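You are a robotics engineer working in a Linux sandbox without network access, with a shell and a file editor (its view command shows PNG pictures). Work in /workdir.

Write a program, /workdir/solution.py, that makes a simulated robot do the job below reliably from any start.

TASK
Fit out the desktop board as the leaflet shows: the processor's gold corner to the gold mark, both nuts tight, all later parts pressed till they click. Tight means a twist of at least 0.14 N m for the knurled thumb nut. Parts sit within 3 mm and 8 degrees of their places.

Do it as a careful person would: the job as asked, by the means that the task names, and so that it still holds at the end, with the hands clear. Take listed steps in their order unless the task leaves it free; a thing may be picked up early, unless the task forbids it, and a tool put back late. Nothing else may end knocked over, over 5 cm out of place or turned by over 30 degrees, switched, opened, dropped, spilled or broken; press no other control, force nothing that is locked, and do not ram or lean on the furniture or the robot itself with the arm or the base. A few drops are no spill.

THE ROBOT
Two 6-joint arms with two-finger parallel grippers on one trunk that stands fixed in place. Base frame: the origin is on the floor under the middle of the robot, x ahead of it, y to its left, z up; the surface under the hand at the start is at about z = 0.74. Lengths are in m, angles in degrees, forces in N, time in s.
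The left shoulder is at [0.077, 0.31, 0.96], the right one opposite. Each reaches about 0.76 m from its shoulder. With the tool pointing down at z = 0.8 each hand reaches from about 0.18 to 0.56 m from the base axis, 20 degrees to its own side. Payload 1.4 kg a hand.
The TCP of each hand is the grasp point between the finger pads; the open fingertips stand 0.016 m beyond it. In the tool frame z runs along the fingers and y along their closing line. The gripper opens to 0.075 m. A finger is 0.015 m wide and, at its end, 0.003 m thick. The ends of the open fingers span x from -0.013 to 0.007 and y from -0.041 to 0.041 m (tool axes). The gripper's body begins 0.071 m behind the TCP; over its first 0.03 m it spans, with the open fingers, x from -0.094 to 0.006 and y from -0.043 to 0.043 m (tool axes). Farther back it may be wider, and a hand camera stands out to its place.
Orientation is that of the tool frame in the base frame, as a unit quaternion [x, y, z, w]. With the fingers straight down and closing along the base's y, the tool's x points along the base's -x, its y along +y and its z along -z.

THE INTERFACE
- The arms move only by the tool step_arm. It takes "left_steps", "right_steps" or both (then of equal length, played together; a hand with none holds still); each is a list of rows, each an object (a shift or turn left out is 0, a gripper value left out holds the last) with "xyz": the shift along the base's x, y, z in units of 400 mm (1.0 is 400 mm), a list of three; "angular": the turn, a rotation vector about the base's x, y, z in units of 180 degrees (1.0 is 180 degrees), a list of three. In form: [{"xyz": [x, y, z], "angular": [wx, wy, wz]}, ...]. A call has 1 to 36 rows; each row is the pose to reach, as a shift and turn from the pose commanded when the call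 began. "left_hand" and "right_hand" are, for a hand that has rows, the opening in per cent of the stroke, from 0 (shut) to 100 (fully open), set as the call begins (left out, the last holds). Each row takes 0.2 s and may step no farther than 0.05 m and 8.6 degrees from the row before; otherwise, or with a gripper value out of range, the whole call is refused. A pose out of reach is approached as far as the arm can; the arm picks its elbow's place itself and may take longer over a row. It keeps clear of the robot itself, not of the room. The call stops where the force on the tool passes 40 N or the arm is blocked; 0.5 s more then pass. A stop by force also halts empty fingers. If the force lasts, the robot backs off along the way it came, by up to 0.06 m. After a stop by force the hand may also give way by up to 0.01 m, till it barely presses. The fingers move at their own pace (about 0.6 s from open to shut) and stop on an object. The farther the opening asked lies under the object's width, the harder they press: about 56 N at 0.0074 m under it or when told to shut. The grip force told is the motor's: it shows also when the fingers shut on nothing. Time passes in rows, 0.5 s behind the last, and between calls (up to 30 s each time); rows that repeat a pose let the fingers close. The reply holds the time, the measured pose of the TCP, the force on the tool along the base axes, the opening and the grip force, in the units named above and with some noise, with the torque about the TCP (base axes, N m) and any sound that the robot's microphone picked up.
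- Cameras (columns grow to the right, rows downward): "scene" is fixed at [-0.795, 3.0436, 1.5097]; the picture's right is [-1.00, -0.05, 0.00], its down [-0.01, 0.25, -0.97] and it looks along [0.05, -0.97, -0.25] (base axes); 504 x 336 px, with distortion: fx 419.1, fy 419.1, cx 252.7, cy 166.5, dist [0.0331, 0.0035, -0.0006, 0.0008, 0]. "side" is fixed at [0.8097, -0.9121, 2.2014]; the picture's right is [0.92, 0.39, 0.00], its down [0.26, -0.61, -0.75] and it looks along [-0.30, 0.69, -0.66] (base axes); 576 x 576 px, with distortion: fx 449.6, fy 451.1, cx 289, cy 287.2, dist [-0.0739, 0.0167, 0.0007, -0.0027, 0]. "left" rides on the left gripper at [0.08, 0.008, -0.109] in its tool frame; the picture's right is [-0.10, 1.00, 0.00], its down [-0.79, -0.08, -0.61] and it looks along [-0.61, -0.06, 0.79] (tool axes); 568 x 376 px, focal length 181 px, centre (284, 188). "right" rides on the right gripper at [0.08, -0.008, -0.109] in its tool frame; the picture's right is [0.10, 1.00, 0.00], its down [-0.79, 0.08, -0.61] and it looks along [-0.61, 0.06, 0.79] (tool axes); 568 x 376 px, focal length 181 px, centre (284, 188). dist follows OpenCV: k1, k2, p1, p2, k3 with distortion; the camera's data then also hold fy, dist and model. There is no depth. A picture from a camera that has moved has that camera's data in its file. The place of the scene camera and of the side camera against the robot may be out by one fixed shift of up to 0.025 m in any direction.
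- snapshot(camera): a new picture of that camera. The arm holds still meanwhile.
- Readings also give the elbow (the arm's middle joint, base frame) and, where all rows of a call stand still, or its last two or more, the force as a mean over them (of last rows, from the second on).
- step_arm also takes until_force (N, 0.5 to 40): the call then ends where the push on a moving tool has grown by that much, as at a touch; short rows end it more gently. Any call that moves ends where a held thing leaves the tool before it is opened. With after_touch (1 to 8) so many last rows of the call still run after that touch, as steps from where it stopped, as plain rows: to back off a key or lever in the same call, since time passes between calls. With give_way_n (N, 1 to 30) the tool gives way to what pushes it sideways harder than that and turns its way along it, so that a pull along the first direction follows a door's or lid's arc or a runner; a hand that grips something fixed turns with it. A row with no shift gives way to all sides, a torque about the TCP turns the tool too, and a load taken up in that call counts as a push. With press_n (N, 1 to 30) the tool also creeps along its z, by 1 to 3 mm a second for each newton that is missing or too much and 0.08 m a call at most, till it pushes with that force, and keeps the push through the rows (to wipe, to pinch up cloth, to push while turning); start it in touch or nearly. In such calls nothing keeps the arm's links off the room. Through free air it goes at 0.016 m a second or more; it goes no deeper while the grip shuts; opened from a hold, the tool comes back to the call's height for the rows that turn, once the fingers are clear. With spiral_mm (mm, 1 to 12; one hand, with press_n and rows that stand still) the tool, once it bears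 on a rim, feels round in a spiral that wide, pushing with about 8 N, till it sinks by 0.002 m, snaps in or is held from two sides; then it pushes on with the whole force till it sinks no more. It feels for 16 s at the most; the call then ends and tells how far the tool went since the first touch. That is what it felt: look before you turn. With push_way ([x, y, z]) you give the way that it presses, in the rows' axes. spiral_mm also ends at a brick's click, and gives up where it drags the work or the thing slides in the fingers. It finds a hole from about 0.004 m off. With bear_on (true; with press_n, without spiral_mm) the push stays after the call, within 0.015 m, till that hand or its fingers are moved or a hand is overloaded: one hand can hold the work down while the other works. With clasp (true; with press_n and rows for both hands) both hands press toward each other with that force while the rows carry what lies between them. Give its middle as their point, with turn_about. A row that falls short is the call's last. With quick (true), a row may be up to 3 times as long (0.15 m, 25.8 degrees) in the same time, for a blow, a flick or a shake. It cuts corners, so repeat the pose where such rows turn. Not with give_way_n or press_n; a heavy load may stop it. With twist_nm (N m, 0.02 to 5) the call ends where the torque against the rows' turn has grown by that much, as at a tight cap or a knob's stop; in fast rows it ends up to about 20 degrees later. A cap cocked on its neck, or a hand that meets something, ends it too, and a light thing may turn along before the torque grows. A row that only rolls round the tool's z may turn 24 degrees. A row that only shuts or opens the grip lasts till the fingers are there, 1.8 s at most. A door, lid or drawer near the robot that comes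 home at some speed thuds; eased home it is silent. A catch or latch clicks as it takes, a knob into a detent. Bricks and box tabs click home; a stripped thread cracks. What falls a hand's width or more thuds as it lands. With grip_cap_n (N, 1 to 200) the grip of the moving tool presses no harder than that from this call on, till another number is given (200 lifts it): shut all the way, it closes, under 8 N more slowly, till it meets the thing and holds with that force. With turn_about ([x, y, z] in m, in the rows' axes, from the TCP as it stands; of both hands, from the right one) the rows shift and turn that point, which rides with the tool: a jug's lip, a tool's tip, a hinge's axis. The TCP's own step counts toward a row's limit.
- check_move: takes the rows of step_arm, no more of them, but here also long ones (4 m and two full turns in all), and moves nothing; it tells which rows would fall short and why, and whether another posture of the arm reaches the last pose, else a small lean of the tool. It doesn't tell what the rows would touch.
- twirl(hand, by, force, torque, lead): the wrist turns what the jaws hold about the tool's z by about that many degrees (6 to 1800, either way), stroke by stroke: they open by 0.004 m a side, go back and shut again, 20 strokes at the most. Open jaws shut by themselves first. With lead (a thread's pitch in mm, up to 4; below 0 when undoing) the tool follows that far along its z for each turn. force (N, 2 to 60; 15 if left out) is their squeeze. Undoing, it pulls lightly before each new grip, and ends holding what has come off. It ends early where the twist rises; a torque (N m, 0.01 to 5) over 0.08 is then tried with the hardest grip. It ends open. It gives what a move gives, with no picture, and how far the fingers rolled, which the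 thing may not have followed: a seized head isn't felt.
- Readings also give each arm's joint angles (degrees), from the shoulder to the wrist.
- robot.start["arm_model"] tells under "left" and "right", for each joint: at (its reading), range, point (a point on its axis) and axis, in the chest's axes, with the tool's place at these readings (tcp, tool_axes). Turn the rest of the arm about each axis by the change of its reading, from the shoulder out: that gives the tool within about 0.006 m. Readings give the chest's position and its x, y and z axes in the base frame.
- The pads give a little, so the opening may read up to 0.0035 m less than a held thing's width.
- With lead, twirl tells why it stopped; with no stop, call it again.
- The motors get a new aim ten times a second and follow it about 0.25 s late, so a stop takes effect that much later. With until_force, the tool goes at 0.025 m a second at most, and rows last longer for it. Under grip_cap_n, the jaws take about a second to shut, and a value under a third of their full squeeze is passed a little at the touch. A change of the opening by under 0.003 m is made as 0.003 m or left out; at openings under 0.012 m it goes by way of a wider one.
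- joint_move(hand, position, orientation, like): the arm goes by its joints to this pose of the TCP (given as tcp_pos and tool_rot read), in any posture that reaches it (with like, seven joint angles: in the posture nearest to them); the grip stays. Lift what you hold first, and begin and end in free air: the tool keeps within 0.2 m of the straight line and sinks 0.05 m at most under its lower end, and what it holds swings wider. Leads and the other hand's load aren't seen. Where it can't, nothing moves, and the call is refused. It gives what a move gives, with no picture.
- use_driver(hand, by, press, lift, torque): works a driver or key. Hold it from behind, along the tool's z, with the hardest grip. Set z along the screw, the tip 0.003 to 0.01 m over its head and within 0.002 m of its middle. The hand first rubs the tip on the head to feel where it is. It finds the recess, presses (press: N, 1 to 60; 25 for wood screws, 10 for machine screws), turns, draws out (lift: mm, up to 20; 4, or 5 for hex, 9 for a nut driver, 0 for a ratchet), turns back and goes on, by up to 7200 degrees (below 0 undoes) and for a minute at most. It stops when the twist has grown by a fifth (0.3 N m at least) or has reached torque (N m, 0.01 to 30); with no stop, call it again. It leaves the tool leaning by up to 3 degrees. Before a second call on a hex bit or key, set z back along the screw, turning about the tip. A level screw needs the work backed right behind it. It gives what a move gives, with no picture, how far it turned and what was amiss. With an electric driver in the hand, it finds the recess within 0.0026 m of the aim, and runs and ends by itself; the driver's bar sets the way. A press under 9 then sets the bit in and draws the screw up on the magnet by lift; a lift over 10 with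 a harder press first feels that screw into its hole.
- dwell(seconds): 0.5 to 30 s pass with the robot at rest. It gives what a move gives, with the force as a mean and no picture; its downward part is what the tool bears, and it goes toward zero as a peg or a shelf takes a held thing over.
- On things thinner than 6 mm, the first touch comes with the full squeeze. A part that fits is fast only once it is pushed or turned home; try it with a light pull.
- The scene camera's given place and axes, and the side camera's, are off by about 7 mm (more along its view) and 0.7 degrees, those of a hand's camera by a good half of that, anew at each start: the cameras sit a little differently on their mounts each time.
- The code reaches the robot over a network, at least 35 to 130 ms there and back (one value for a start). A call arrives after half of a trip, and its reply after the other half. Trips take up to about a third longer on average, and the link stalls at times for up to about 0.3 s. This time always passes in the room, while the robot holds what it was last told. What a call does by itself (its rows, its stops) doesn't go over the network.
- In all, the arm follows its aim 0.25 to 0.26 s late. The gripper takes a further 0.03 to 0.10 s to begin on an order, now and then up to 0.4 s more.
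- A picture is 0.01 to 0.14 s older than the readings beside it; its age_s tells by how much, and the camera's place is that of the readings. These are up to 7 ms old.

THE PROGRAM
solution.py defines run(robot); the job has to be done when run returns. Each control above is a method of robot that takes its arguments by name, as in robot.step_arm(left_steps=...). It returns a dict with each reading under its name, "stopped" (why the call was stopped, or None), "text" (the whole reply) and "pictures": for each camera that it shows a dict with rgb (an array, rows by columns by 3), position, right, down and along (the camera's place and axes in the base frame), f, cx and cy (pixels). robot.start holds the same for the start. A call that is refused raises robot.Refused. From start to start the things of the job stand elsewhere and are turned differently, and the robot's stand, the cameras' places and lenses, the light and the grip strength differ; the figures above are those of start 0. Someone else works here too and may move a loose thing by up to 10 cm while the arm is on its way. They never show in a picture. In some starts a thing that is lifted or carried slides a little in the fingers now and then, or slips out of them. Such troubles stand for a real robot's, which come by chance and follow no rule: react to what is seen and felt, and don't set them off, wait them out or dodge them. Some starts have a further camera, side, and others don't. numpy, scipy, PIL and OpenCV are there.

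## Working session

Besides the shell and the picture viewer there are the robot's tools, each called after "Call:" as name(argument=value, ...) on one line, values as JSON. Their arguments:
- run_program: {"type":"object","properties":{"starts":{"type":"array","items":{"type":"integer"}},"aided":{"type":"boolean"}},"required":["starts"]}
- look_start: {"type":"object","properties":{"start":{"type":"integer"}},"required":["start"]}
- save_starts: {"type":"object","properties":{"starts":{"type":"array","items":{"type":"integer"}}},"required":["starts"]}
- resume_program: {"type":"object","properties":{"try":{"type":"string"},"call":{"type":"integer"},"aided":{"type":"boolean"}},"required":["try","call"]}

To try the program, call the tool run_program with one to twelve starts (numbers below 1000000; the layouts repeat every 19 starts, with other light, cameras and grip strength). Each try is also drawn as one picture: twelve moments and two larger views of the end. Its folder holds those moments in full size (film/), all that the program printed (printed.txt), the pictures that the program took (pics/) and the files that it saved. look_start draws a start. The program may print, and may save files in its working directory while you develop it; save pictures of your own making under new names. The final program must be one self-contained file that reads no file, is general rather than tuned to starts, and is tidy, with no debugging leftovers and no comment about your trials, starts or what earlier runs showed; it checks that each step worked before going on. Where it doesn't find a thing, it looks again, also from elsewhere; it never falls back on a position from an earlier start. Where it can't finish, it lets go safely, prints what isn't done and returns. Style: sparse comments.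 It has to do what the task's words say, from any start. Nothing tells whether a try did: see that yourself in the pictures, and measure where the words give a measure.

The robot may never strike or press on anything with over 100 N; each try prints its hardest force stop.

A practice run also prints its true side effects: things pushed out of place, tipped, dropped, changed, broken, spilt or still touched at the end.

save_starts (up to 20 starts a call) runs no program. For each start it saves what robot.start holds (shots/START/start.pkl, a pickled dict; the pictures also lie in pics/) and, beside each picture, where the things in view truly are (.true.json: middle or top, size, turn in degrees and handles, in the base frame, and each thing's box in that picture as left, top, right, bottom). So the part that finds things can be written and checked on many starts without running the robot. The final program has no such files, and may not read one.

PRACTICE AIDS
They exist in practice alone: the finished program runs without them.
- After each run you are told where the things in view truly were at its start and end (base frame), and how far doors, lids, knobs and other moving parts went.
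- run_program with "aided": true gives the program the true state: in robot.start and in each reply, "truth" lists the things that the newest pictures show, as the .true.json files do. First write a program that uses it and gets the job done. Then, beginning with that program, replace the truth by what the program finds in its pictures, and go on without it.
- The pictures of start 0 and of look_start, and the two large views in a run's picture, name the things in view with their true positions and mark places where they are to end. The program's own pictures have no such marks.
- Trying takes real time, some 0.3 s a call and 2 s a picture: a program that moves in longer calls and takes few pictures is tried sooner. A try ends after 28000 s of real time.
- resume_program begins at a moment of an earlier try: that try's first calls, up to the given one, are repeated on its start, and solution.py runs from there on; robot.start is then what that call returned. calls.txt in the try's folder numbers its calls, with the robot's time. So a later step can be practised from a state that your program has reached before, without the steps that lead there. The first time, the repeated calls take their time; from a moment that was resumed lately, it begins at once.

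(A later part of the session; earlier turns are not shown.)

```bash
cd /workdir && cat src/m_hand.py src/i_kinds.py
```

```text
# ---------------------------------------------------------------- moving a hand

SHUT, SHOULDER = 0.00005, np.eye(6)[1]


class Stuck(Exception):
    """A step can't be finished."""


class Slipped(Exception):
    """A part has left the fingers."""

    def __init__(self, hand):
        super().__init__()
        self.hand = hand


class Hand(Arm):
    """An arm with its gripper, camera and load, in true terms."""

    RUN = DEG * np.array([1.2, 2.5, 2.2, 2.2, 2, 2])
    SIGNS = np.array(list(itertools.product((1, -1), repeat=6)))
    ROOM = 0.018

    def __init__(self, robot, side, cal):
        super().__init__(robot, side)
        self.cal, self.part, self.grasp, self.board = cal, None, None, None
        self.droop, self.runs, self.cast = np.zeros(6), 0, np.ones(3)
        self.parking = ik(side, pose(pointing(35 * SIDE[side] * DEG), (0.27, 0.45 * SIDE[side], 0.98)))[0]

    @property
    def tool(self):
        return self.cal.tool(self.side, self.q, self.lag)

    def tools(self, path):
        """Roughly the tool's poses along a path of readings."""
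        error = self.cal.error(self.side, path[len(path) // 2])
        return shifted(fk(self.side, path + error), self.cal.base(self.side))

    @property
    def load(self):
        """The pose of the held part."""
        return self.tool @ self.grasp.G[0]

    def balls(self, opening=None):
        balls = hand_balls(self.opening if opening is None else opening)
        if self.part is None:
            return balls
        return np.vstack([balls, np.pad(apply(self.grasp.G[0], self.part.kind.hull), ((0, 0), (0, 1)))])

    def room(self, path, terrain, opening=None, berth=0.015):
        """The distance from things and, less a berth, from the other arm, along a path of readings."""
        if len(path) > 500:
            return np.concatenate([self.room(half, terrain, opening, berth) for half in np.array_split(path, 2)])
        tools, balls, other = self.tools(path), self.balls(opening), self.other
        links = np.pad(link_balls(self.side, path), ((0, 0), (0, 0), (0, 1)), constant_values=LINK_RADIUS)
        own = np.concatenate([np.dstack([apply(tools, balls[::3, :3]), np.tile(balls[::3, 3], (len(path), 1))]), links], 1)
        gaps = np.minimum(np.minimum(*hand_distance(apply(inv(other.tool), own[..., :3]), other.opening)),
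                          norm(own[..., None, :3] - link_balls(other.side, other.q)).min(-1) - LINK_RADIUS)
        if other.part is not None:
            gaps = np.minimum(gaps, norm(own[..., None, :3] - apply(other.tool, other.balls()[-60::3, :3])).min(-1))
        mast = norm(own[..., :2]) - own[..., 3] - 0.09
        return np.min([terrain.headroom(tools, balls), (gaps - own[..., 3]).min(1) - berth, mast.min(1)], 0)

    def play(self, path, opening=None, **options):
        reply = super().play(path, opening, **options)
        if self.part is not None and opening is None and (self.opening < SHUT or 'left the' in (reply['stopped'] or '')):
            raise Slipped(self)
        return reply

    def follow(self, aims, pace=1.0, **options):
        path = [self.aim]
        for aim in np.clip(aims, LOW - 1.5 * DEG, HIGH + 1.5 * DEG):
            path += self.ramp(path[-1], aim, pace)
        if abs(path[-1] - path[-2]).max() > 4 * DEG:
            path[-1:] = path[-2] + np.outer((0.6, 0.9, 1), path[-1] - path[-2])
        return self.play(path[1:], **options)

    def drive(self, aims, **options):
        """Goes through some aims. The other hand makes way if it is idle and the robot finds it too near."""
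        reply, other = self.follow(aims, **options), self.other
        if 'other arm' in reply['text'] and self.part is not None and other.part is None:
            away = (shoulder(other.side) - other.tool[:3, 3]) * (1, 1, 0)
            other.follow(other.ahead(other.line(other.tool, shifted(other.tool, 0.03 * away / norm(away) + 0.02 * Z), 0.012)))
            reply = self.follow(aims[-1:], **options)
        return reply

    def ahead(self, path):
        """The aims that lead the joints along a path against their friction."""
        sag, band = friction(self.side, path[0])
        pull, aims = np.clip((self.aim - self.q - self.droop - sag) / band, -1, 1), []
        for before, q in zip(path, path[1:]):
            pull = np.where(abs(q - before) < 0.02 * DEG, pull, np.sign(q - before))
            aims.append(self.aim_for(q, pull))
        return aims

    def aim_for(self, q, pull=0):
        sag, band = friction(self.side, q)
        return q + self.droop + sag + pull * band

    def line(self, start, end, step):
        """Readings along the straight way between two poses."""
        change = difference(end, start)
        shares = np.linspace(0, 1, 2 + int(max(norm(change[:3]) / step, norm(change[3:]) / (5 * DEG))))
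        poses = np.array([moved(start, change * share) for share in shares])
        path = self.cal.reach(self.side, poses)[0]
        fixes = [self.cal.readings(self.side, poses[k]) - path[k] for k in (0, -1)]
        return path + fixes[0] + np.outer(shares, fixes[1] - fixes[0])

    def glide(self, T, step=0.008, **options):
        path = self.line(self.tool, T, step)
        path[0] = self.q
        return self.drive(self.ahead(path), **options)

    def way_up(self, q, terrain, opening):
        """Readings from q upward to where the hand is well clear of everything."""
        start = self.tools(q[None])[0]
        for lean in (0, 0.5, 1.5):
            inward = (shoulder(self.side) - start[:3, 3]) * (1, 1, 0)
            path, reach = self.cal.reach(self.side, shifted(start, np.outer(np.arange(12) * 0.015, Z + lean * inward)))
            path += q - path[0]
            clear = terrain.headroom(self.tools(path), self.balls(opening)) > self.ROOM + 0.002
            if clear.any() and (reach[1:clear.argmax() + 1] > 0).all():
                return path[:clear.argmax() + 1]
        return path[:3]

    def route(self, start, goal, terrain, opening, detour):
        """Readings from start to goal that keep clear, by way of others if need be."""
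        def free(a, b):
            path = np.linspace(a, b, 3 + int(abs(b - a) @ (0.55, 0.55, 0.4, 0.25, 0.25, 0.15) / 0.02))
            return self.room(path, terrain, opening).min() > needed

        needed = min(self.ROOM, self.room(np.array([start, goal]), terrain, opening).min() - 0.002)
        if not detour and free(start, goal):
            return [start, goal]
        chance = np.random.default_rng(detour)
        rise = DEG * np.array([0, -22, 8, 0, 0, 0])
        for size in np.linspace(0.2, 3, 70):
            shake = chance.normal(size=(2, 6)) * DEG * (8, 5, 8, 10, 10, 15) * size
            ends = [start + (goal - start) * share for share in np.sort(chance.uniform(-0.1, 1.1, 2))]
            vias = np.clip(ends + rise * min(size, 1.3) + shake, np.maximum(LOW, -115 * DEG) + 8 * DEG, HIGH - 8 * DEG)
            if self.room(vias, terrain, opening).min() > needed and free(start, vias[0]) and free(vias[1], goal) and free(*vias):
                return [start, *vias, goal]
        raise Stuck('the %s arm finds no free way' % self.side)

    def travel(self, goal, terrain, opening=None):
        """Goes to a pose, or to joint readings, over everything on the way. Where the robot balks, it tries a slow detour."""
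        goal = goal if goal.ndim == 1 else self.cal.readings(self.side, goal)
        self.board = None
        for detour in range(3):
            widest, self.droop, self.runs = max(self.opening, opening or 0), np.zeros(6), 0
            up, down = self.way_up(self.q, terrain, self.opening), self.way_up(goal, terrain, widest)[::-1]
            across = self.route(up[-1], down[0], terrain, widest, detour)
            aims = self.ahead([*up, *across[1:], *down[1:]])
            if opening is not None and len(up) > 1:
                self.drive(aims[:len(up) - 1], rest=0)
                aims = aims[len(up) - 1:]
            reply = self.drive(aims, opening=opening, rest=4, pace=1 / (1 + detour))
            if self.adrift:
                self.stay()
            if not reply['stopped'] or 'out of reach' in reply['text'] and abs(self.q - goal).max() < 7 * DEG:
                return
            if 'out of reach' not in reply['text'] and detour:
                break
        raise Stuck('the %s arm met something on its way' % self.side)

    def park(self, terrain):
        if abs(self.q - self.parking).max() > 8 * DEG:
            self.travel(self.parking, terrain)

    def run_in(self, T, terrain, way=-Z, length=0.0):
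        """Comes to a pose along a way. Each joint takes a run at it, since short moves stick."""
        if self.adrift:
            self.stay()
            self.droop, self.runs = np.zeros(6), 0
        path = self.line(shifted(T, -way * length), T, 0.004)
        moving = abs(path[-1] - path[0]) > 1 * DEG
        path[:, ~moving] = path[-1, ~moving]
        trend = self.cal.readings(self.side, T) - self.cal.readings(self.side, shifted(T, -way * max(length, 0.01)))
        signs = self.SIGNS[((self.SIGNS * trend > 0) | ~(moving | (np.arange(6) == 1) & (way[2] < -0.9))).all(1)]
        runs = signs * np.maximum(self.RUN - abs(path[-1] - path[0]), 0.3 * self.RUN)
        tools = self.tools((path[0] - runs[:, None] * np.array([0.3, 0.6, 1])[:, None]).reshape(-1, 6))
        room = terrain.clearance(tools, self.balls()).reshape(len(runs), 3)
        back = tools[2::3, :3, 3] - T[:3, 3]
        cost = norm(np.cross(back, way)) + 0.5 * back @ way - 4 * np.minimum(room - (0.002, 0.004, 0.006), 0).sum(1)
        best = np.argmin(cost + (path[0, 2] - runs[:, 2] < LOW[2]))
        path += self.cal.readings(self.side, T, signs[best]) - path[-1]
        start = path[0] - runs[best]
        path = [*np.linspace(start, path[0], 5)[1:], *path[1:][:100 * bool(length)]]
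        self.drive(self.ahead([self.q, start - runs[best] * 0.2]) * 2 + [self.aim_for(q, signs[best]) for q in path], rest=3)
        note('run', self.side, path[-1], self.q, signs[best], self.aim, self.part and self.part.kind.name)
        self.runs, self.adrift = self.runs + 1, self.adrift or abs(self.droop).max() > 1.9 * DEG
        self.droop = np.clip(self.droop + np.clip(path[-1] - self.q, -1.5 * DEG, 1.5 * DEG) / min(self.runs + 1, 4), -2 * DEG, 2 * DEG)

    def bearing(self, force, point, q, pull=0):
        """The aim with which the arm, at the readings q, bears down on a point with a force."""
        return self.aim_for(q, pull) - force * jacobian(self.side, q, point)[2] / STIFFNESS

    def push(self, point, *stages):
        """Bears down lightly. Each stage gives a force and the readings at which it is meant."""
        aims = [self.aim]
        for force, q in stages:
            aims += list(aims[-1] + np.outer((0.35, 0.7, 1, 1), self.bearing(force, point, q, SHOULDER) - aims[-1]))
        self.drive(aims[1:-1])

    def press(self, forces, point, q, clicks):
        """Presses harder and harder till there has been a click, each time briefly, as the joints may not lag for long."""
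        for force in forces:
            if self.clicks == clicks:
                hard, light = np.clip([self.bearing(f, point, q, SHOULDER) for f in (force, 5)], LOW - 1.5 * DEG, HIGH + 1.5 * DEG)
                reply = self.play(self.ramp(self.aim, hard, 2.8) + [hard] * 2 + self.ramp(hard, light, 2.8), rest=1, quick=True)
                note('push', force, self.clicks - clicks)
                if reply['stopped']:
                    self.push(point, (5, q))

    def relax(self, point):
        """Takes the force off but for a light touch."""
        self.drive(np.linspace(self.aim, self.bearing(3, point, self.q), 4)[1:])

    def sink(self, height, point):
        """Lowers a point with the shoulder alone, which leaves the other joints as they are. It aims beyond, lest it stick."""
        start, goal = self.q, self.q - SHOULDER * height / jacobian(self.side, self.q, point)[2, 1]
        self.drive([self.aim_for(q, SHOULDER * pull) for q, pull in zip(np.linspace(self.q, goal, 5)[1:], (1.1, 1.25, 1.4, 1.55))])
        note('sink', '%.2f %.2f %.2f' % ((goal - start)[1] / DEG, (self.q - start)[1] / DEG, friction(self.side, goal)[1][1] / DEG))
        return goal

    def grip(self, opening, **options):
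        self.play([self.aim], opening=opening, **options)

    def shut(self):
        """Closes the fingers. Tells whether they press on something."""
        for _ in range(3):
            self.grip(0)
            if self.reply[self.side + '_finger_force'] > 15:
                return self.opening > SHUT
        return False

    def look(self):
        view, other = self.picture(), self.other
        view.other = other.tool, other.opening, link_balls(other.side, other.q)
        self.frame(view)
        return view

    def frame(self, view):
        """Places a picture's camera by the present calibration, and masks what it shows of the arms."""
        view.doubt = self.cal.predict(view)
        if view.board is not None:
            view.camera = self.cal.board @ inv(view.board)
            view.tool = view.camera @ inv(self.cal.mount(self.side))
        tool, opening, links = view.other
        view.hand = [(fingers(view.opening), view.tool), (fingers(opening), tool)]
        corners = 0.04 * np.array(list(itertools.product((-1, 1), repeat=3)))
        bodies = bodies_of([(palm(opening), tool), (CAMERA_CASE, tool)]) + [centre + corners for centre in links]
        bodies = [body for body in bodies if apply(inv(view.camera), body)[:, 2].min() > 0]
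        view.blocked = outline_mask(view.camera, bodies + bodies_of([(palm(view.opening), view.tool)]), 3)
        balance(view, self.cast, self.cal.board)
        self.cast = view.gain


# ---------------------------------------------------------------- the leaflet

RESTS = {'up': np.eye(3), 'front': ry(-np.pi / 2), 'back': ry(np.pi / 2), 'left': rx(-np.pi / 2), 'right': rx(np.pi / 2),
         'down': rx(np.pi)}


HOMES = {'memory stick': (0, (-75.5, 33.8, 6), (-75.5, 80.3, 6)), 'video card': (0, (144.5, -6.5, 6)), 'clock cell': (0, (78.4, -81.8, 5)),
         'processor': (1, (-36, 67, 12.7)), 'socket frame': (1, (-29, -60, 12.7)), 'stick drive': (1, (43, 51.5, 12.7)),
         'drive heat sink': (1, (47, -59, 12.7))}


DIAGONALS = [(1, 2, angle) for angle in (-35, -25, 25, 35)]
LEANS, JUST_INSIDE = (-26, -18, -10, 0, 10, 18, 26), 0.0034


class Kind:
    """A kind of part. turns: how often it fits in a full turn. entry: its height over the seat at the first touch.

    Its rests are named after the side that lies below, the usual ones before the bar. body: its shape for grasps.
    skews: slanted grasps that hold it. plain: its look without fine ribs. tab: which of its solids can be pinched alone.
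    leans: the angles at which it may be let go just inside its seat, for a press to bring it home.
    shown: what can be seen of it in its foam. A broad part lies flat in its seat."""

    def __init__(self, name, solids, seats, turns, entry, rests, body=None, skews=(), plain=None, tab=None, leans=(), shown=None):
        self.name, self.model, self.turns, self.entry = name, Model(solids), turns, entry * MM
        self.seats = [pose(p=np.array(seat) * MM) for seat in seats]
        self.skin, self.radius = Skin(self.model), norm(self.model.high - self.model.middle)
        self.rests = {name: RESTS[name] for name in rests.replace('|', '').split()}
        self.clicks = name not in ('processor', 'socket frame', 'cooler', 'thumb nut')
        self.stop = 0.005 if name == 'thumb nut' else 0
        sole = np.ptp(self.model.corners[self.model.corners[:, 2] < self.model.low[2] + MM], axis=0)[:2]
        self.broad, self.foot = sole.min() > 0.0138, sole.max() / 2 * bool(turns)
        self.at_home = Kind(name, shown, seats, turns, entry, rests) if shown else self
        self.usual = rests.split('|')[0].split()
        stands = sole.min() > 0.0115
        self.steady = ['up'] * int(stands) + [rest for rest in self.usual if rest != 'up'] or list(self.rests)[1:]
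        self.body, self.skews = body or [solid for solid in solids if solid.hard], skews
        self.plain, self.tab = Model(plain) if plain else self.model, tab and solids[tab]
        self.twins = pose(rz(np.arange(turns or 24) * 2 * np.pi / (turns or 24)))
        tipped = [pose(ry(a), (-0.0017 * np.sin(a), 0, self.model.high[0] * abs(np.sin(a)) + self.entry - JUST_INSIDE)) @ self.twins
                  for a in np.radians(leans)]
        self.seatings = np.vstack([self.twins] + tipped)
        self.hull = np.vstack([solid.corners for solid in self.body] + [self.skin.points[::4]])

    def apart(self, A, B):
        """The distance and the angle between two poses, as far as they can be told apart."""
        turned = A[:3, :3].T @ B[:3, :3]
        cosine = (np.einsum('nij,ij->n', self.twins[:, :3, :3], turned).max() - 1) / 2 if self.turns else turned[2, 2]
        return norm(apply(A, self.model.middle) - apply(B, self.model.middle)), np.arccos(np.clip(cosine, -1, 1))

    def lying(self, rest, yaw, at):
        """Poses on a rest, with the part's middle over the given points and its lowest corner on their level."""
        R = RESTS[rest]
        drop = ((self.model.corners - self.model.middle) @ R[2]).min()
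        R = rz(yaw) @ R
        return pose(R, at - drop * Z - R @ self.model.middle)


def leaflet():
    return [
        [Kind('processor', processor(), [(*SOCKET, 3)], 1, 2.7, 'up |', [box(40, 40, (0, 7), SILVER)])],
        [Kind('socket frame', socket_frame(), [(*SOCKET, 0)], 2, 5.7, 'up |', [box(74, 58, (0, 8), RED)])],
        [Kind('cooler', cooler(), [(*SOCKET, 10)], 2, 17.5, 'up | front')],
        [Kind('thumb nut', nut(), [(*at, 17) for at in STUDS], 0, 14.5, 'up | front down')],
        [Kind('fan', fan(), [(*SOCKET, 40)], 4, 3.5, 'up | down')],
        [Kind('square heat sink', square_sink(), [(62, 38, 1.5)], 4, 2.5, 'up | front down', [box(36, 36, (0, 15), GOLD)]),
         Kind('long heat sink', long_sink(), [(-109, 18, 1), (-109, -48, 1)], 2, 2.5, 'front | up down', [box(14, 56, (0, 24), GREY)],
              plain=long_sink_outline())],
        [Kind('clock cell', cell(), [(18, 50, 1)], 2, 7.5, 'up | front', shown=cell_top()),
         Kind('stick drive', drive(), [(14, -20, 2)], 1, 7, 'up |', leans=LEANS)],
        [Kind('drive heat sink', drive_sink(), [(14, -20, 5.5)], 2, 3.5, 'up | front', leans=LEANS)],
        [Kind('memory stick', memory(), [(-42, 86, 1.5), (-42, 106, 1.5)], 1, 4.5, 'up | left right')],
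        [Kind('security module', security(), [(104, 66, 1.2)], 2, 5, 'front | up left down', None, DIAGONALS),
         Kind('buzzer', buzzer(), [(104, 102, 1)], 0, 3.3, 'front | up down'),
         Kind('start button', start_button(), [(62, 98, 1.2)], 2, 5, 'front | up left down', None, DIAGONALS),
         Kind('wireless module', wireless(), [(58, -14, 1.2)], 2, 5, 'front | up left', None, DIAGONALS)],
        [Kind('network card', network_card(), [(54, -70, 1.2)], 1, 5, 'front | back up', tab=3)],
        [Kind('video card', video_card(), [(108, -50, 1.2)], 1, 5, 'up | front back', tab=2)]]


class Part:
    """One part: its pose, if known. Its state is home, loose, held, astray on the board, or seated."""

    def __init__(self, kind, number):
        self.kind, self.model, homes = kind, kind.model, HOMES.get(kind.name)
        self.home, self.state = homes and (homes[0], homes[1 + number]), 'home' if homes else 'loose'
        self.T, self.last, self.trust, self.fast = None, None, 0, False
        self.seat, self.turns, self.presses, self.layings, self.decoys = kind.seats[number], 0, 0, 0, []

    def lose(self, place):
        self.T, self.last, self.state, self.trust = None, place, 'loose', 0

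    @property
    def sight(self):
        return self.kind.at_home if self.state == 'home' else self.kind

    @property
    def middle(self):
        return apply(self.T, self.model.middle)
```

```bash
cd /workdir && cat src/k_grasp.py src/l_plan.py
```

```text
# ---------------------------------------------------------------- ways to hold a part

ANCHOR = np.array([-1, 0, 12]) * MM
WIDEST = 0.0695


def lack(value, enough):
    return np.maximum(1 - value / enough, 0) ** 2


def finger_face():
    """Points of a finger's inner face as x, setback and z. The pad's come first, then a guard around it."""
    pad = [(x, 0, z) for z in np.arange(13.6, -9, -2) for x in np.arange(4.5, -8, -2.4)]
    guard = [(x, 1.3, z) for z in np.arange(17, -13, -5) for x in (8, 0.88 * z - 23)] + [(x, 1.3, 17) for x in (-4, 0, 4)]
    guard += [(x, 1.3 - 0.05 * (z + 12), z) for z in np.arange(-12, -60, -9) for x in np.linspace(7, 0.88 * z - 22, 5)]
    return np.array(pad + guard) * MM, len(pad)


def anchors(low, high, narrow):
    """Places for the fingertip on a face: along its middle lines, at its corners and along its long edges."""
    insets = np.array([-1, 1.5, 4, 7, 12]) * MM
    middle, half = (low + high) / 2, (high - low) / 2
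    steps = [[s * (h - inset) for inset in insets if inset < h - MM for s in (1, -1)] * (not thin)
             for h, thin in zip(half, narrow)]
    places = [(0, 0)] + [(u, 0) for u in steps[0]] + [(0, v) for v in steps[1]]
    places += [(u, v) for u in steps[0][2:8] for v in steps[1][2:8] if abs(half[0] - abs(u) - half[1] + abs(v)) < MM]
    for k in (0, 1):
        if half[k] > 0.025:
            places += [(along, across)[::1 - 2 * k] for along in half[k] * np.array([-0.6, 0.6]) for across in steps[1 - k][2::]]
    return middle + np.array(places)


class Grasps:
    """Poses of a part in the tool frame, each with the fingers' distance, a cost, and how much farther they may open."""

    def __init__(self, G, width, cost, play):
        self.G, self.width, self.cost, self.play = G, width, cost, play

    def __getitem__(self, index):
        return Grasps(self.G[index], self.width[index], self.cost[index], self.play[index])

    def __len__(self):
        return len(self.cost)

    def shun(self, G):
        """Makes the grasps dear that are like one that failed."""
        alike = (self.G[:, :3, :3] * G[:3, :3]).sum((1, 2)) > 1 + 2 * np.cos(22 * DEG)
        self.cost = self.cost + 4 * alike * (norm(apply(self.G @ inv(G), ANCHOR) - ANCHOR) < 0.012)

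    def leaning(self, angle):
        """Deep grasps on a standing card's top edge, come at aslant. The card swings square as the fingers shut."""
        at = apply(inv(self.G), ANCHOR - 0.005 * Z)
        fits = (abs(self.G[:, 1, 0]) > 0.99) & (self.G[:, 2, 2] < -0.85) & (abs(at[:, 2] - 0.057) < 0.004)
        swing = pose(ry(angle), at - at @ ry(angle).T)
        return Grasps(self.G @ swing, self.width + 0.03 * abs(angle), np.where(fits, self.cost + 1 + abs(angle), np.inf), self.play)


def tools_on(solid, axis, skews=()):
    """Sets of the tool's poses with the fingers on both sides of a solid, each with its extra cost."""
    low, high, across = solid.corners.min(0), solid.corners.max(0), [(axis + 1) % 3, (axis + 2) % 3]
    round_about = np.argmax(abs(solid.normals[-1])) if len(solid.corners) > 16 else None
    spots = anchors(low[across], high[across], [round_about not in (None, axis, k) for k in across])
    places = np.tile((low + high) / 2, (len(spots), 1))
    places[:, across] = spots
    square = np.roll(np.eye(3), axis - 1, 0) @ ry(np.arange(0, 360, 5) * DEG)
    square = np.vstack([square, square @ rz(np.pi)])
    for about, skew in [(0, 0)] + [s[1:] for s in skews if s[0] == axis]:
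        R = turn(about, skew * DEG) @ (square[square[:, 2, 2] < -0.2] if skew else square)
        yield pose(R[:, None], places - (R @ ANCHOR)[:, None]).reshape(-1, 4, 4), 1.2 * bool(skew)


def grasps_of(kind):
    found = [close_on(kind, kind.body, batch, extra) for axis in np.flatnonzero(np.ptp(kind.body[0].corners, axis=0) < WIDEST)
             for tools, extra in tools_on(kind.body[0], axis, kind.skews) for batch in np.array_split(tools, 1 + len(tools) // 2000)]
    if kind.tab:
        G, width, cost, _ = close_on(kind, [kind.tab], *next(tools_on(kind.tab, 1)))
        guarded = np.vstack([FINGER_BALLS + shift for shift in MM * np.array([(2, 0, 1.5, 0), (-2, 0, 1.5, 0)])])
        play, free = np.zeros(len(G)), np.arange(len(G))
        for slack in np.arange(0.004, 0.0161, 0.001):
            points = np.float32(apply(inv(G[free]), opened(guarded, width.min() + slack)[:, :3]))
            for solid in kind.body:
                if solid is not kind.tab:
                    beside = (points @ np.float32(solid.normals.T) > np.float32(solid.offsets + 0.0003)).any(-1).all(-1)
                    points, free = points[beside], free[beside]
            play[free] = slack
        found.append([a[play > 0.0045] for a in (G, width, cost + 0.5 + 2 * lack(play, 0.012), play)])
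    return Grasps(*[np.concatenate(a) for a in zip(*found)])


def close_on(kind, solids, tools, extra):
    """Shuts the fingers from poses in the part's frame, and keeps the grasps that hold."""
    face, pads = finger_face()
    origins, way = np.float32(apply(tools, face * (1, 0, 1))), np.float32(tools[:, :3, 1])
    sides = np.full((2,) + origins.shape[:2], -1, np.float32)
    for solid in solids:
        slope = (way @ np.float32(solid.normals.T) + np.float32(1e-7)).T[..., None]
        crossings = np.moveaxis(np.float32(solid.offsets) - origins @ np.float32(solid.normals.T), -1, 0) / slope
        ends = np.where(slope > 0, crossings, 1).min(0), np.where(slope < 0, -crossings, 1).min(0)
        np.maximum(sides, np.array(ends) - np.float32(face[:, 1]), out=sides, where=ends[0] + ends[1] > 0)
    stops = sides.max(2)
    touch = (sides[..., :pads] > stops[..., None] - 0.001) & (stops[..., None] > -1)
    count, width = touch.sum(2), stops.sum(0)
    spots = touch @ face[:pads] / np.maximum(count, 1)[..., None]
    slant = (norm(spots[0] - spots[1]) - 0.002) / np.maximum(width, MM)
    G = inv(shifted(tools, way * (stops[0] - stops[1])[:, None] / 2))
    depth = np.minimum(0.0146 - face[:pads, 2], np.minimum(0.009 - face[:pads, 0], face[:pads, 0] + 0.012))
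    hold = np.minimum((touch * depth).max(2).min(0), 0.007)
    keep = (count.min(0) >= 4) & (hold > 0.0025) & (slant < 0.5) & (width < WIDEST)
    G, width, spots = G[keep], width[keep], spots.mean(0)[keep]
    lever = norm((apply(G, kind.model.middle) - spots) * (1, 0, 1))
    cost = extra + 10 / count.min(0)[keep] + ((0.007 - hold[keep]) / 0.003) ** 2 + lever / 0.04 + 2 * np.maximum(slant[keep], 0)
    outline = np.vstack([kind.model.corners[::1 + len(kind.model.corners) // 60], kind.skin.points[::12]])
    keep = hand_distance(apply(G, outline), width[:, None])[1].min(1) > 0.004
    return G[keep], width[keep], cost[keep], np.minimum(0.075 - width[keep], 0.016)


# ---------------------------------------------------------------- planning

PICKING, HANDING, LETTING_GO = 0.008, 0.012, 0.005
STAND_OFF, HAND_OVER, LAYING = 0.05, 2.5, 1.0


def meeting_poses(side):
    """Poses of the giving hand in the air between the two arms."""
    draw = np.random.default_rng(0).uniform
    q = draw((-58, 0, -45, -70, -70, -110), (-20, 60, 50, 75, 70, 110), (120000, 6)) * DEG * (SIDE[side], 1, 1, 1, 1, 1)
    T = fk(side, q)
    return T[(abs(T[:, :3, 3] - (0.39, 0, 0.93)) < (0.08, 0.1, 0.08)).all(1) & (T[:, 2, 2] < 0.35)][:5000]


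MEETINGS = {side: meeting_poses(side) for side in SIDE}


def in_view(kind, load, eyes, hands, terrain=None):
    """For each camera's place, the share of a part that it sees past some hands, given as pose and opening."""
    marks, normals = apply(load, kind.skin.points[::7]), kind.skin.normals[::7] @ load[:3, :3].T
    back = eyes[:, None] - marks
    ray = marks[:, None] + back[:, :, None] * np.geomspace(0.02, 0.8, 14)[:, None]
    free = np.all([np.minimum(*hand_distance(apply(inv(tool), ray), opening)).min(2) > 0 for tool, opening in hands], 0)
    if terrain is not None:
        free &= (ray[..., 2] > terrain.height(ray)).all(2)
    facing = np.maximum((back * normals).sum(2) / norm(back) / norm(normals), 0)
    return (facing * free).mean(1) / np.maximum(facing.mean(1), np.sqrt(0.25 * facing.mean(1)))


def rate_holds(cal, side, grasps, poses, terrain, slack, loose=None, slant=0.55):
    """The cost of holding the part at each pose in each grasp.

    In a seat the fingertips need room both ways: opened, and squeezed into the part's outline."""
    cost = np.full((len(poses), len(grasps)), np.inf, np.float32)
    upward = np.float32(poses[:, 2, :3]) @ np.float32(grasps.G[:, 1:3, :3]).transpose(1, 2, 0)
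    pairs = np.argwhere((upward[1] < 0.05) & (abs(upward[0]) < slant))
    for at, held in [batch.T for batch in np.array_split(pairs, 1 + len(pairs) // 6000)]:
        tools, width = poses[at] @ inv(grasps.G[held]), grasps.width[held]
        room = cal.reach(side, tools)[1]
        ok = np.flatnonzero(room > 0.5 * DEG)
        gaps = [width[ok] + slack] + [np.maximum(width[ok] - 0.003, 0)] * (slack == LETTING_GO)
        tips = np.min([terrain.clearance(shifted(tools[ok], 0.0012 * Z), opened(FINGER_BALLS[:40], gap)) for gap in gaps], 0)
        ok, tips = ok[tips >= 0], tips[tips >= 0]
        fingers = opened(FINGER_BALLS, width[ok] + slack)
        near = terrain.clearance(shifted(tools[ok], 0.003 * Z), fingers)
        far = np.minimum(terrain.clearance(tools[ok], BODY_BALLS), terrain.clearance(tools[ok], opened(SLIDER_BALLS, width[ok] + slack)))
        total = 2 * lack(room[ok], 9 * DEG) + 2 * lack(near, 0.006) + 2 * lack(far, 0.016) + 0.6 * (1 + tools[ok, 2, 2])
        total += 6 * lack(room[ok], 3.5 * DEG)
        if slack == LETTING_GO:
            eye = (tools[ok] @ cal.mount(side))[:, 2, 3] - poses[at[ok], 2, 3]
            total += 3 * lack(tips, 0.0038) + 3 * lack(near, 0.004) + 3 * lack(eye, 0.09)
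        if loose is not None:
            total += 8 * lack(np.minimum(loose.clearance(tools[ok], fingers), loose.clearance(tools[ok], BODY_BALLS) - 0.006), 0.013)
        cost[at[ok], held[ok]] = np.where((near > -0.0007) & (far > 0.003), total, np.inf)
    return cost


def rate_stations(*arguments, extra=0):
    """For each grasp the cost of holding the part at the best of some poses, and which pose that is."""
    cost = rate_holds(*arguments) + np.reshape(extra, (-1, 1))
    return cost.min(0), cost.argmin(0)


def rate_seats(cal, side, grasps, seats, terrain):
    lean, short = norm(seats[:, 2, :2] - seats[0, 2, :2]), norm(seats[:, :3, 3] - seats[0, :3, 3]) > 0
    return rate_stations(cal, side, grasps, seats, terrain, LETTING_GO, extra=1.5 * short + 10 * lean)


def hands_apart(first, second):
    """The least distance between two hands that hold one part, with a discount on that of their bodies."""
    gaps = []
    for one, other in ((first, second), (second, first)):
        M = np.float32(one.G @ inv(other.G))
        balls = [opened(FINGER_BALLS[:12], other.width), opened(FINGER_BALLS[::3], other.width + HANDING),
                 opened(FINGER_BALLS[1::3], other.width + HANDING), opened(SLIDER_BALLS[::3], other.width + HANDING)]
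        width = np.float32(one.width)[:, None]
        fingers, body = hand_distance(apply(M, np.float32(np.concatenate(balls, 1)[..., :3])), width, HANDING)
        bodies = np.minimum(*hand_distance(apply(M, np.float32(BODY_BALLS[::2, :3])), width, HANDING)) - BODY_BALLS[::2, 3]
        gaps += [fingers.min(1), body.min(1) / 2.5, bodies.min(1) / 2.5]
    return np.min(gaps, 0)


def rate_pairs(first, second):
    facing = (first.G[:, 2, :3] * second.G[:, 2, :3]).sum(1)
    cost, ok = np.full(len(facing), np.inf), np.flatnonzero(facing < 0.55)
    if len(ok):
        gap = hands_apart(first[ok], second[ok])
        cost[ok] = np.where(gap > 0.0022, HAND_OVER + 6 * lack(gap, 0.007) + 2 * np.maximum(facing[ok], 0), np.inf)
    return cost


def varied(cost, most):
    """Some of the cheaper choices, not all alike."""
    noisy = cost - 0.7 * np.random.default_rng(0).gumbel(size=len(cost))
    chosen = np.union1d(np.argsort(noisy)[:most], np.argsort(cost)[:most // 10])
    return chosen[np.isfinite(cost[chosen])]


class Step:
    """A grasp of one arm and what comes next: the seat, a meeting at which the other arm takes over, or a rest on the mat."""

    def __init__(self, side, grasp, cost, meeting=None, taker=None, rest=None):
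        self.side, self.grasp, self.cost, self.meeting, self.taker, self.rest = side, grasp, cost, meeting, taker, rest


class Planner:
    """Finds the grasps by which a part gets to its seat: one, or more with hand-overs in the air or a rest on the mat."""

    def __init__(self, cal, scene, part, grasps):
        self.cal, self.scene, self.part, self.kind, self.grasps = cal, scene, part, part.kind, grasps
        self.seats, self.terrain, self.loose = scene.board @ part.seat @ part.kind.seatings, scene.terrain([part]), scene.loose(part)
        self.ends = {side: rate_seats(cal, side, grasps, self.seats, self.terrain)[0] + grasps.cost for side in SIDE}
        self.relays, self.rests = {}, None

    def spots(self, pitch):
        """Level places on the mat and the rack."""
        scene, terrain = self.scene, self.terrain
        spots = apply(scene.board, np.array(list(itertools.product(*[np.arange(*b, pitch) for b in scene.mat.T], [0]))))
        spots[:, 2] = terrain.height(spots)
        level = terrain.height(spots, -3) < np.minimum(spots[:, 2], TABLE_Z + 0.006) + 0.001
        return spots[level & (spots[:, 0] > 0.33) & ((spots[:, 2] < TABLE_Z + 0.002) | (spots[:, 1] > scene.board[1, 3]))]

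    def free(self, poses):
        """Those poses at which the part lies clear of everything."""
        outline = apply(poses, self.kind.hull[::3])
        return poses[(self.terrain.height(outline, 4).max(1) < outline[..., 2].min(1) + 0.002) & (self.loose.height(outline, 7).max(1) == 0)]

    def resting(self):
        """Poses on the mat from which a hand can take the part straight to its seat, each with the cost of that."""
        if self.rests is None:
            spots, chance, found = self.spots(0.02), np.random.default_rng(self.part.layings), []
            spots = spots[(self.terrain.height(spots, -1) < TABLE_Z + 0.012) & (spots[:, 0] < 0.62) & (abs(spots[:, 1]) < 0.42)]
            for rest in self.kind.steady:
                poses = self.kind.lying(rest, chance.uniform(0, 2 * np.pi, (12, len(spots))), spots).reshape(-1, 4, 4)
                poses = chance.permutation(self.free(poses))[:700]
                cost = np.full(len(poses), np.inf)
                for side, chosen in [(side, varied(self.ends[side], 100)) for side in SIDE]:
                    holds = rate_holds(self.cal, side, self.grasps[chosen], poses, self.terrain, PICKING, self.loose)
                    cost = np.minimum(cost, (holds + self.ends[side][chosen]).min(1, initial=np.inf))
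                found.append((poses[varied(cost, 35)], cost[varied(cost, 35)]))
            self.rests = [np.concatenate(a) for a in zip(*found)]
        return self.rests

    def takers(self, side, relayed):
        """Grasps with the cost of all that follows them: the seating, or else one more hand-over."""
        if not relayed:
            chosen = varied(self.ends[side], 250)
            return self.grasps[chosen], self.ends[side][chosen]
        if side not in self.relays:
            middle, last = varied(self.grasps.cost, 300), varied(self.ends[OTHER[side]], 70)
            i, j = np.indices((len(middle), len(last))).reshape(2, -1)
            cost = rate_pairs(self.grasps[middle[i]], self.grasps[last[j]]) + self.ends[OTHER[side]][last[j]]
            cost = cost.reshape(len(middle), -1).min(1, initial=np.inf) + self.grasps.cost[middle] + 1
            self.relays[side] = self.grasps[middle], cost
        return self.relays[side]

    def meeting(self, side, given, taken):
        """The cost of the best pose in the air for a hand-over, and the giver's pose there."""
        givers, across = MEETINGS[side], given.G[0] @ inv(taken.G[0])
        ready = across @ pose(p=-STAND_OFF * Z)
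        eye = (ready @ self.cal.mount(OTHER[side]))[None, :3, 3]
        seen = in_view(self.kind, given.G[0], eye, [(np.eye(4), given.width[0]), (ready, taken.width[0] + HANDING)])[0]
        if seen < 0.25:
            return np.inf, None
        takers = givers @ across
        qa, qb = self.cal.reach(side, givers), self.cal.reach(OTHER[side], takers)
        back = pose(p=-STAND_OFF * Z)
        backed = self.cal.reach(OTHER[side], takers @ back)[1], self.cal.reach(side, givers @ back)[1] + 3 * DEG
        room = np.min([qa[1], qb[1], *backed, 72 * DEG - abs(qb[0][:, 0])], 0)
        cost = 2 * lack(room, 35 * DEG) + 0.3 * (2 + givers[:, 2, 2] + takers[:, 2, 2]) + abs(givers[:, 2, 3] - 0.87) * 4
        cost += 5 * lack(seen, 0.8) + 3 * lack(np.minimum(givers[:, 0, 3], takers[:, 0, 3]) - 0.28, 0.1)
        ok = np.argsort(np.where(room > 7 * DEG, cost, np.inf))[:min(120, (room > 7 * DEG).sum())]
        links = link_balls(side, qa[0][ok]), link_balls(OTHER[side], qb[0][ok])
        gaps = [norm(links[0][:, :, None] - links[1][:, None]).min((1, 2)) - 2 * LINK_RADIUS]
        for tools, balls in ((givers[ok], links[1]), (takers[ok], links[0])):
            gaps += [np.minimum(*hand_distance(apply(inv(tools), balls), 0.075)).min(1) - LINK_RADIUS,
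                     self.terrain.clearance(shifted(tools, -0.01 * Z), hand_balls(0.075)),
                     self.terrain.clearance(tools @ back @ pose(p=-0.015 * Z), BODY_BALLS)]
        ok = ok[np.min(gaps, 0) > 0.02]
        return (cost[ok[0]], givers[ok[0]]) if len(ok) else (np.inf, None)

    def best(self, starts):
        """The best first step. starts: for each arm the grasps it can begin with, their costs, and those of seating."""
        best = Step(None, None, np.inf)
        for side, (grasps, cost, seating) in starts.items():
            k = np.argmin(cost + seating)
            if cost[k] + seating[k] < best.cost:
                best = Step(side, grasps[[k]], cost[k] + seating[k])
        least, passing = min(ends.min() for ends in self.ends.values()), 4 * (self.kind.name == 'buzzer') + 1.5 * (self.kind.radius < 0.02)
        for side, (grasps, cost, _) in starts.items():
            before = cost + LAYING + 3 * self.part.layings
            if before.min() + least + 1.5 < best.cost:
                best = self.laying(side, grasps[varied(before, 150)], before[varied(before, 150)], best)
        for relayed in (False, True):
            for side, (grasps, cost, _) in starts.items():
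                before = cost + passing * (1 + relayed)
                if before.min() + (HAND_OVER + 1.5) * (1 + relayed) < best.cost:
                    chosen = varied(before, 250)
                    best = self.handing(side, grasps[chosen], before[chosen], *self.takers(OTHER[side], relayed), best)
        return best

    def laying(self, side, grasps, before, best):
        poses, after = self.resting()
        total = rate_holds(self.cal, side, grasps, shifted(poses, 0.002 * Z), self.terrain, PICKING, self.loose) + after[:, None] + before
        if total.min(initial=np.inf) >= best.cost:
            return best
        at, k = np.unravel_index(total.argmin(), total.shape)
        return Step(side, grasps[[k]], total[at, k], rest=poses[at])

    def handing(self, side, givers, before, takers, after, best):
        total = (before[:, None] + after).ravel()
        order = np.argsort(total)[:np.isfinite(total).sum()]
        for first in range(0, len(order), 2500):
            batch = order[first:first + 2500]
            if total[batch[0]] + HAND_OVER + 1 > best.cost:
                break
            i, j = np.divmod(batch, len(after))
            cost = total[batch] + rate_pairs(givers[i], takers[j])
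            for k in varied(cost, 10):
                if cost[k] + 0.6 < best.cost:
                    extra, meeting = self.meeting(side, givers[i[[k]]], takers[j[[k]]])
                    if cost[k] + extra < best.cost:
                        best = Step(side, givers[i[[k]]], cost[k] + extra, meeting, takers[j[[k]]])
        return best
```

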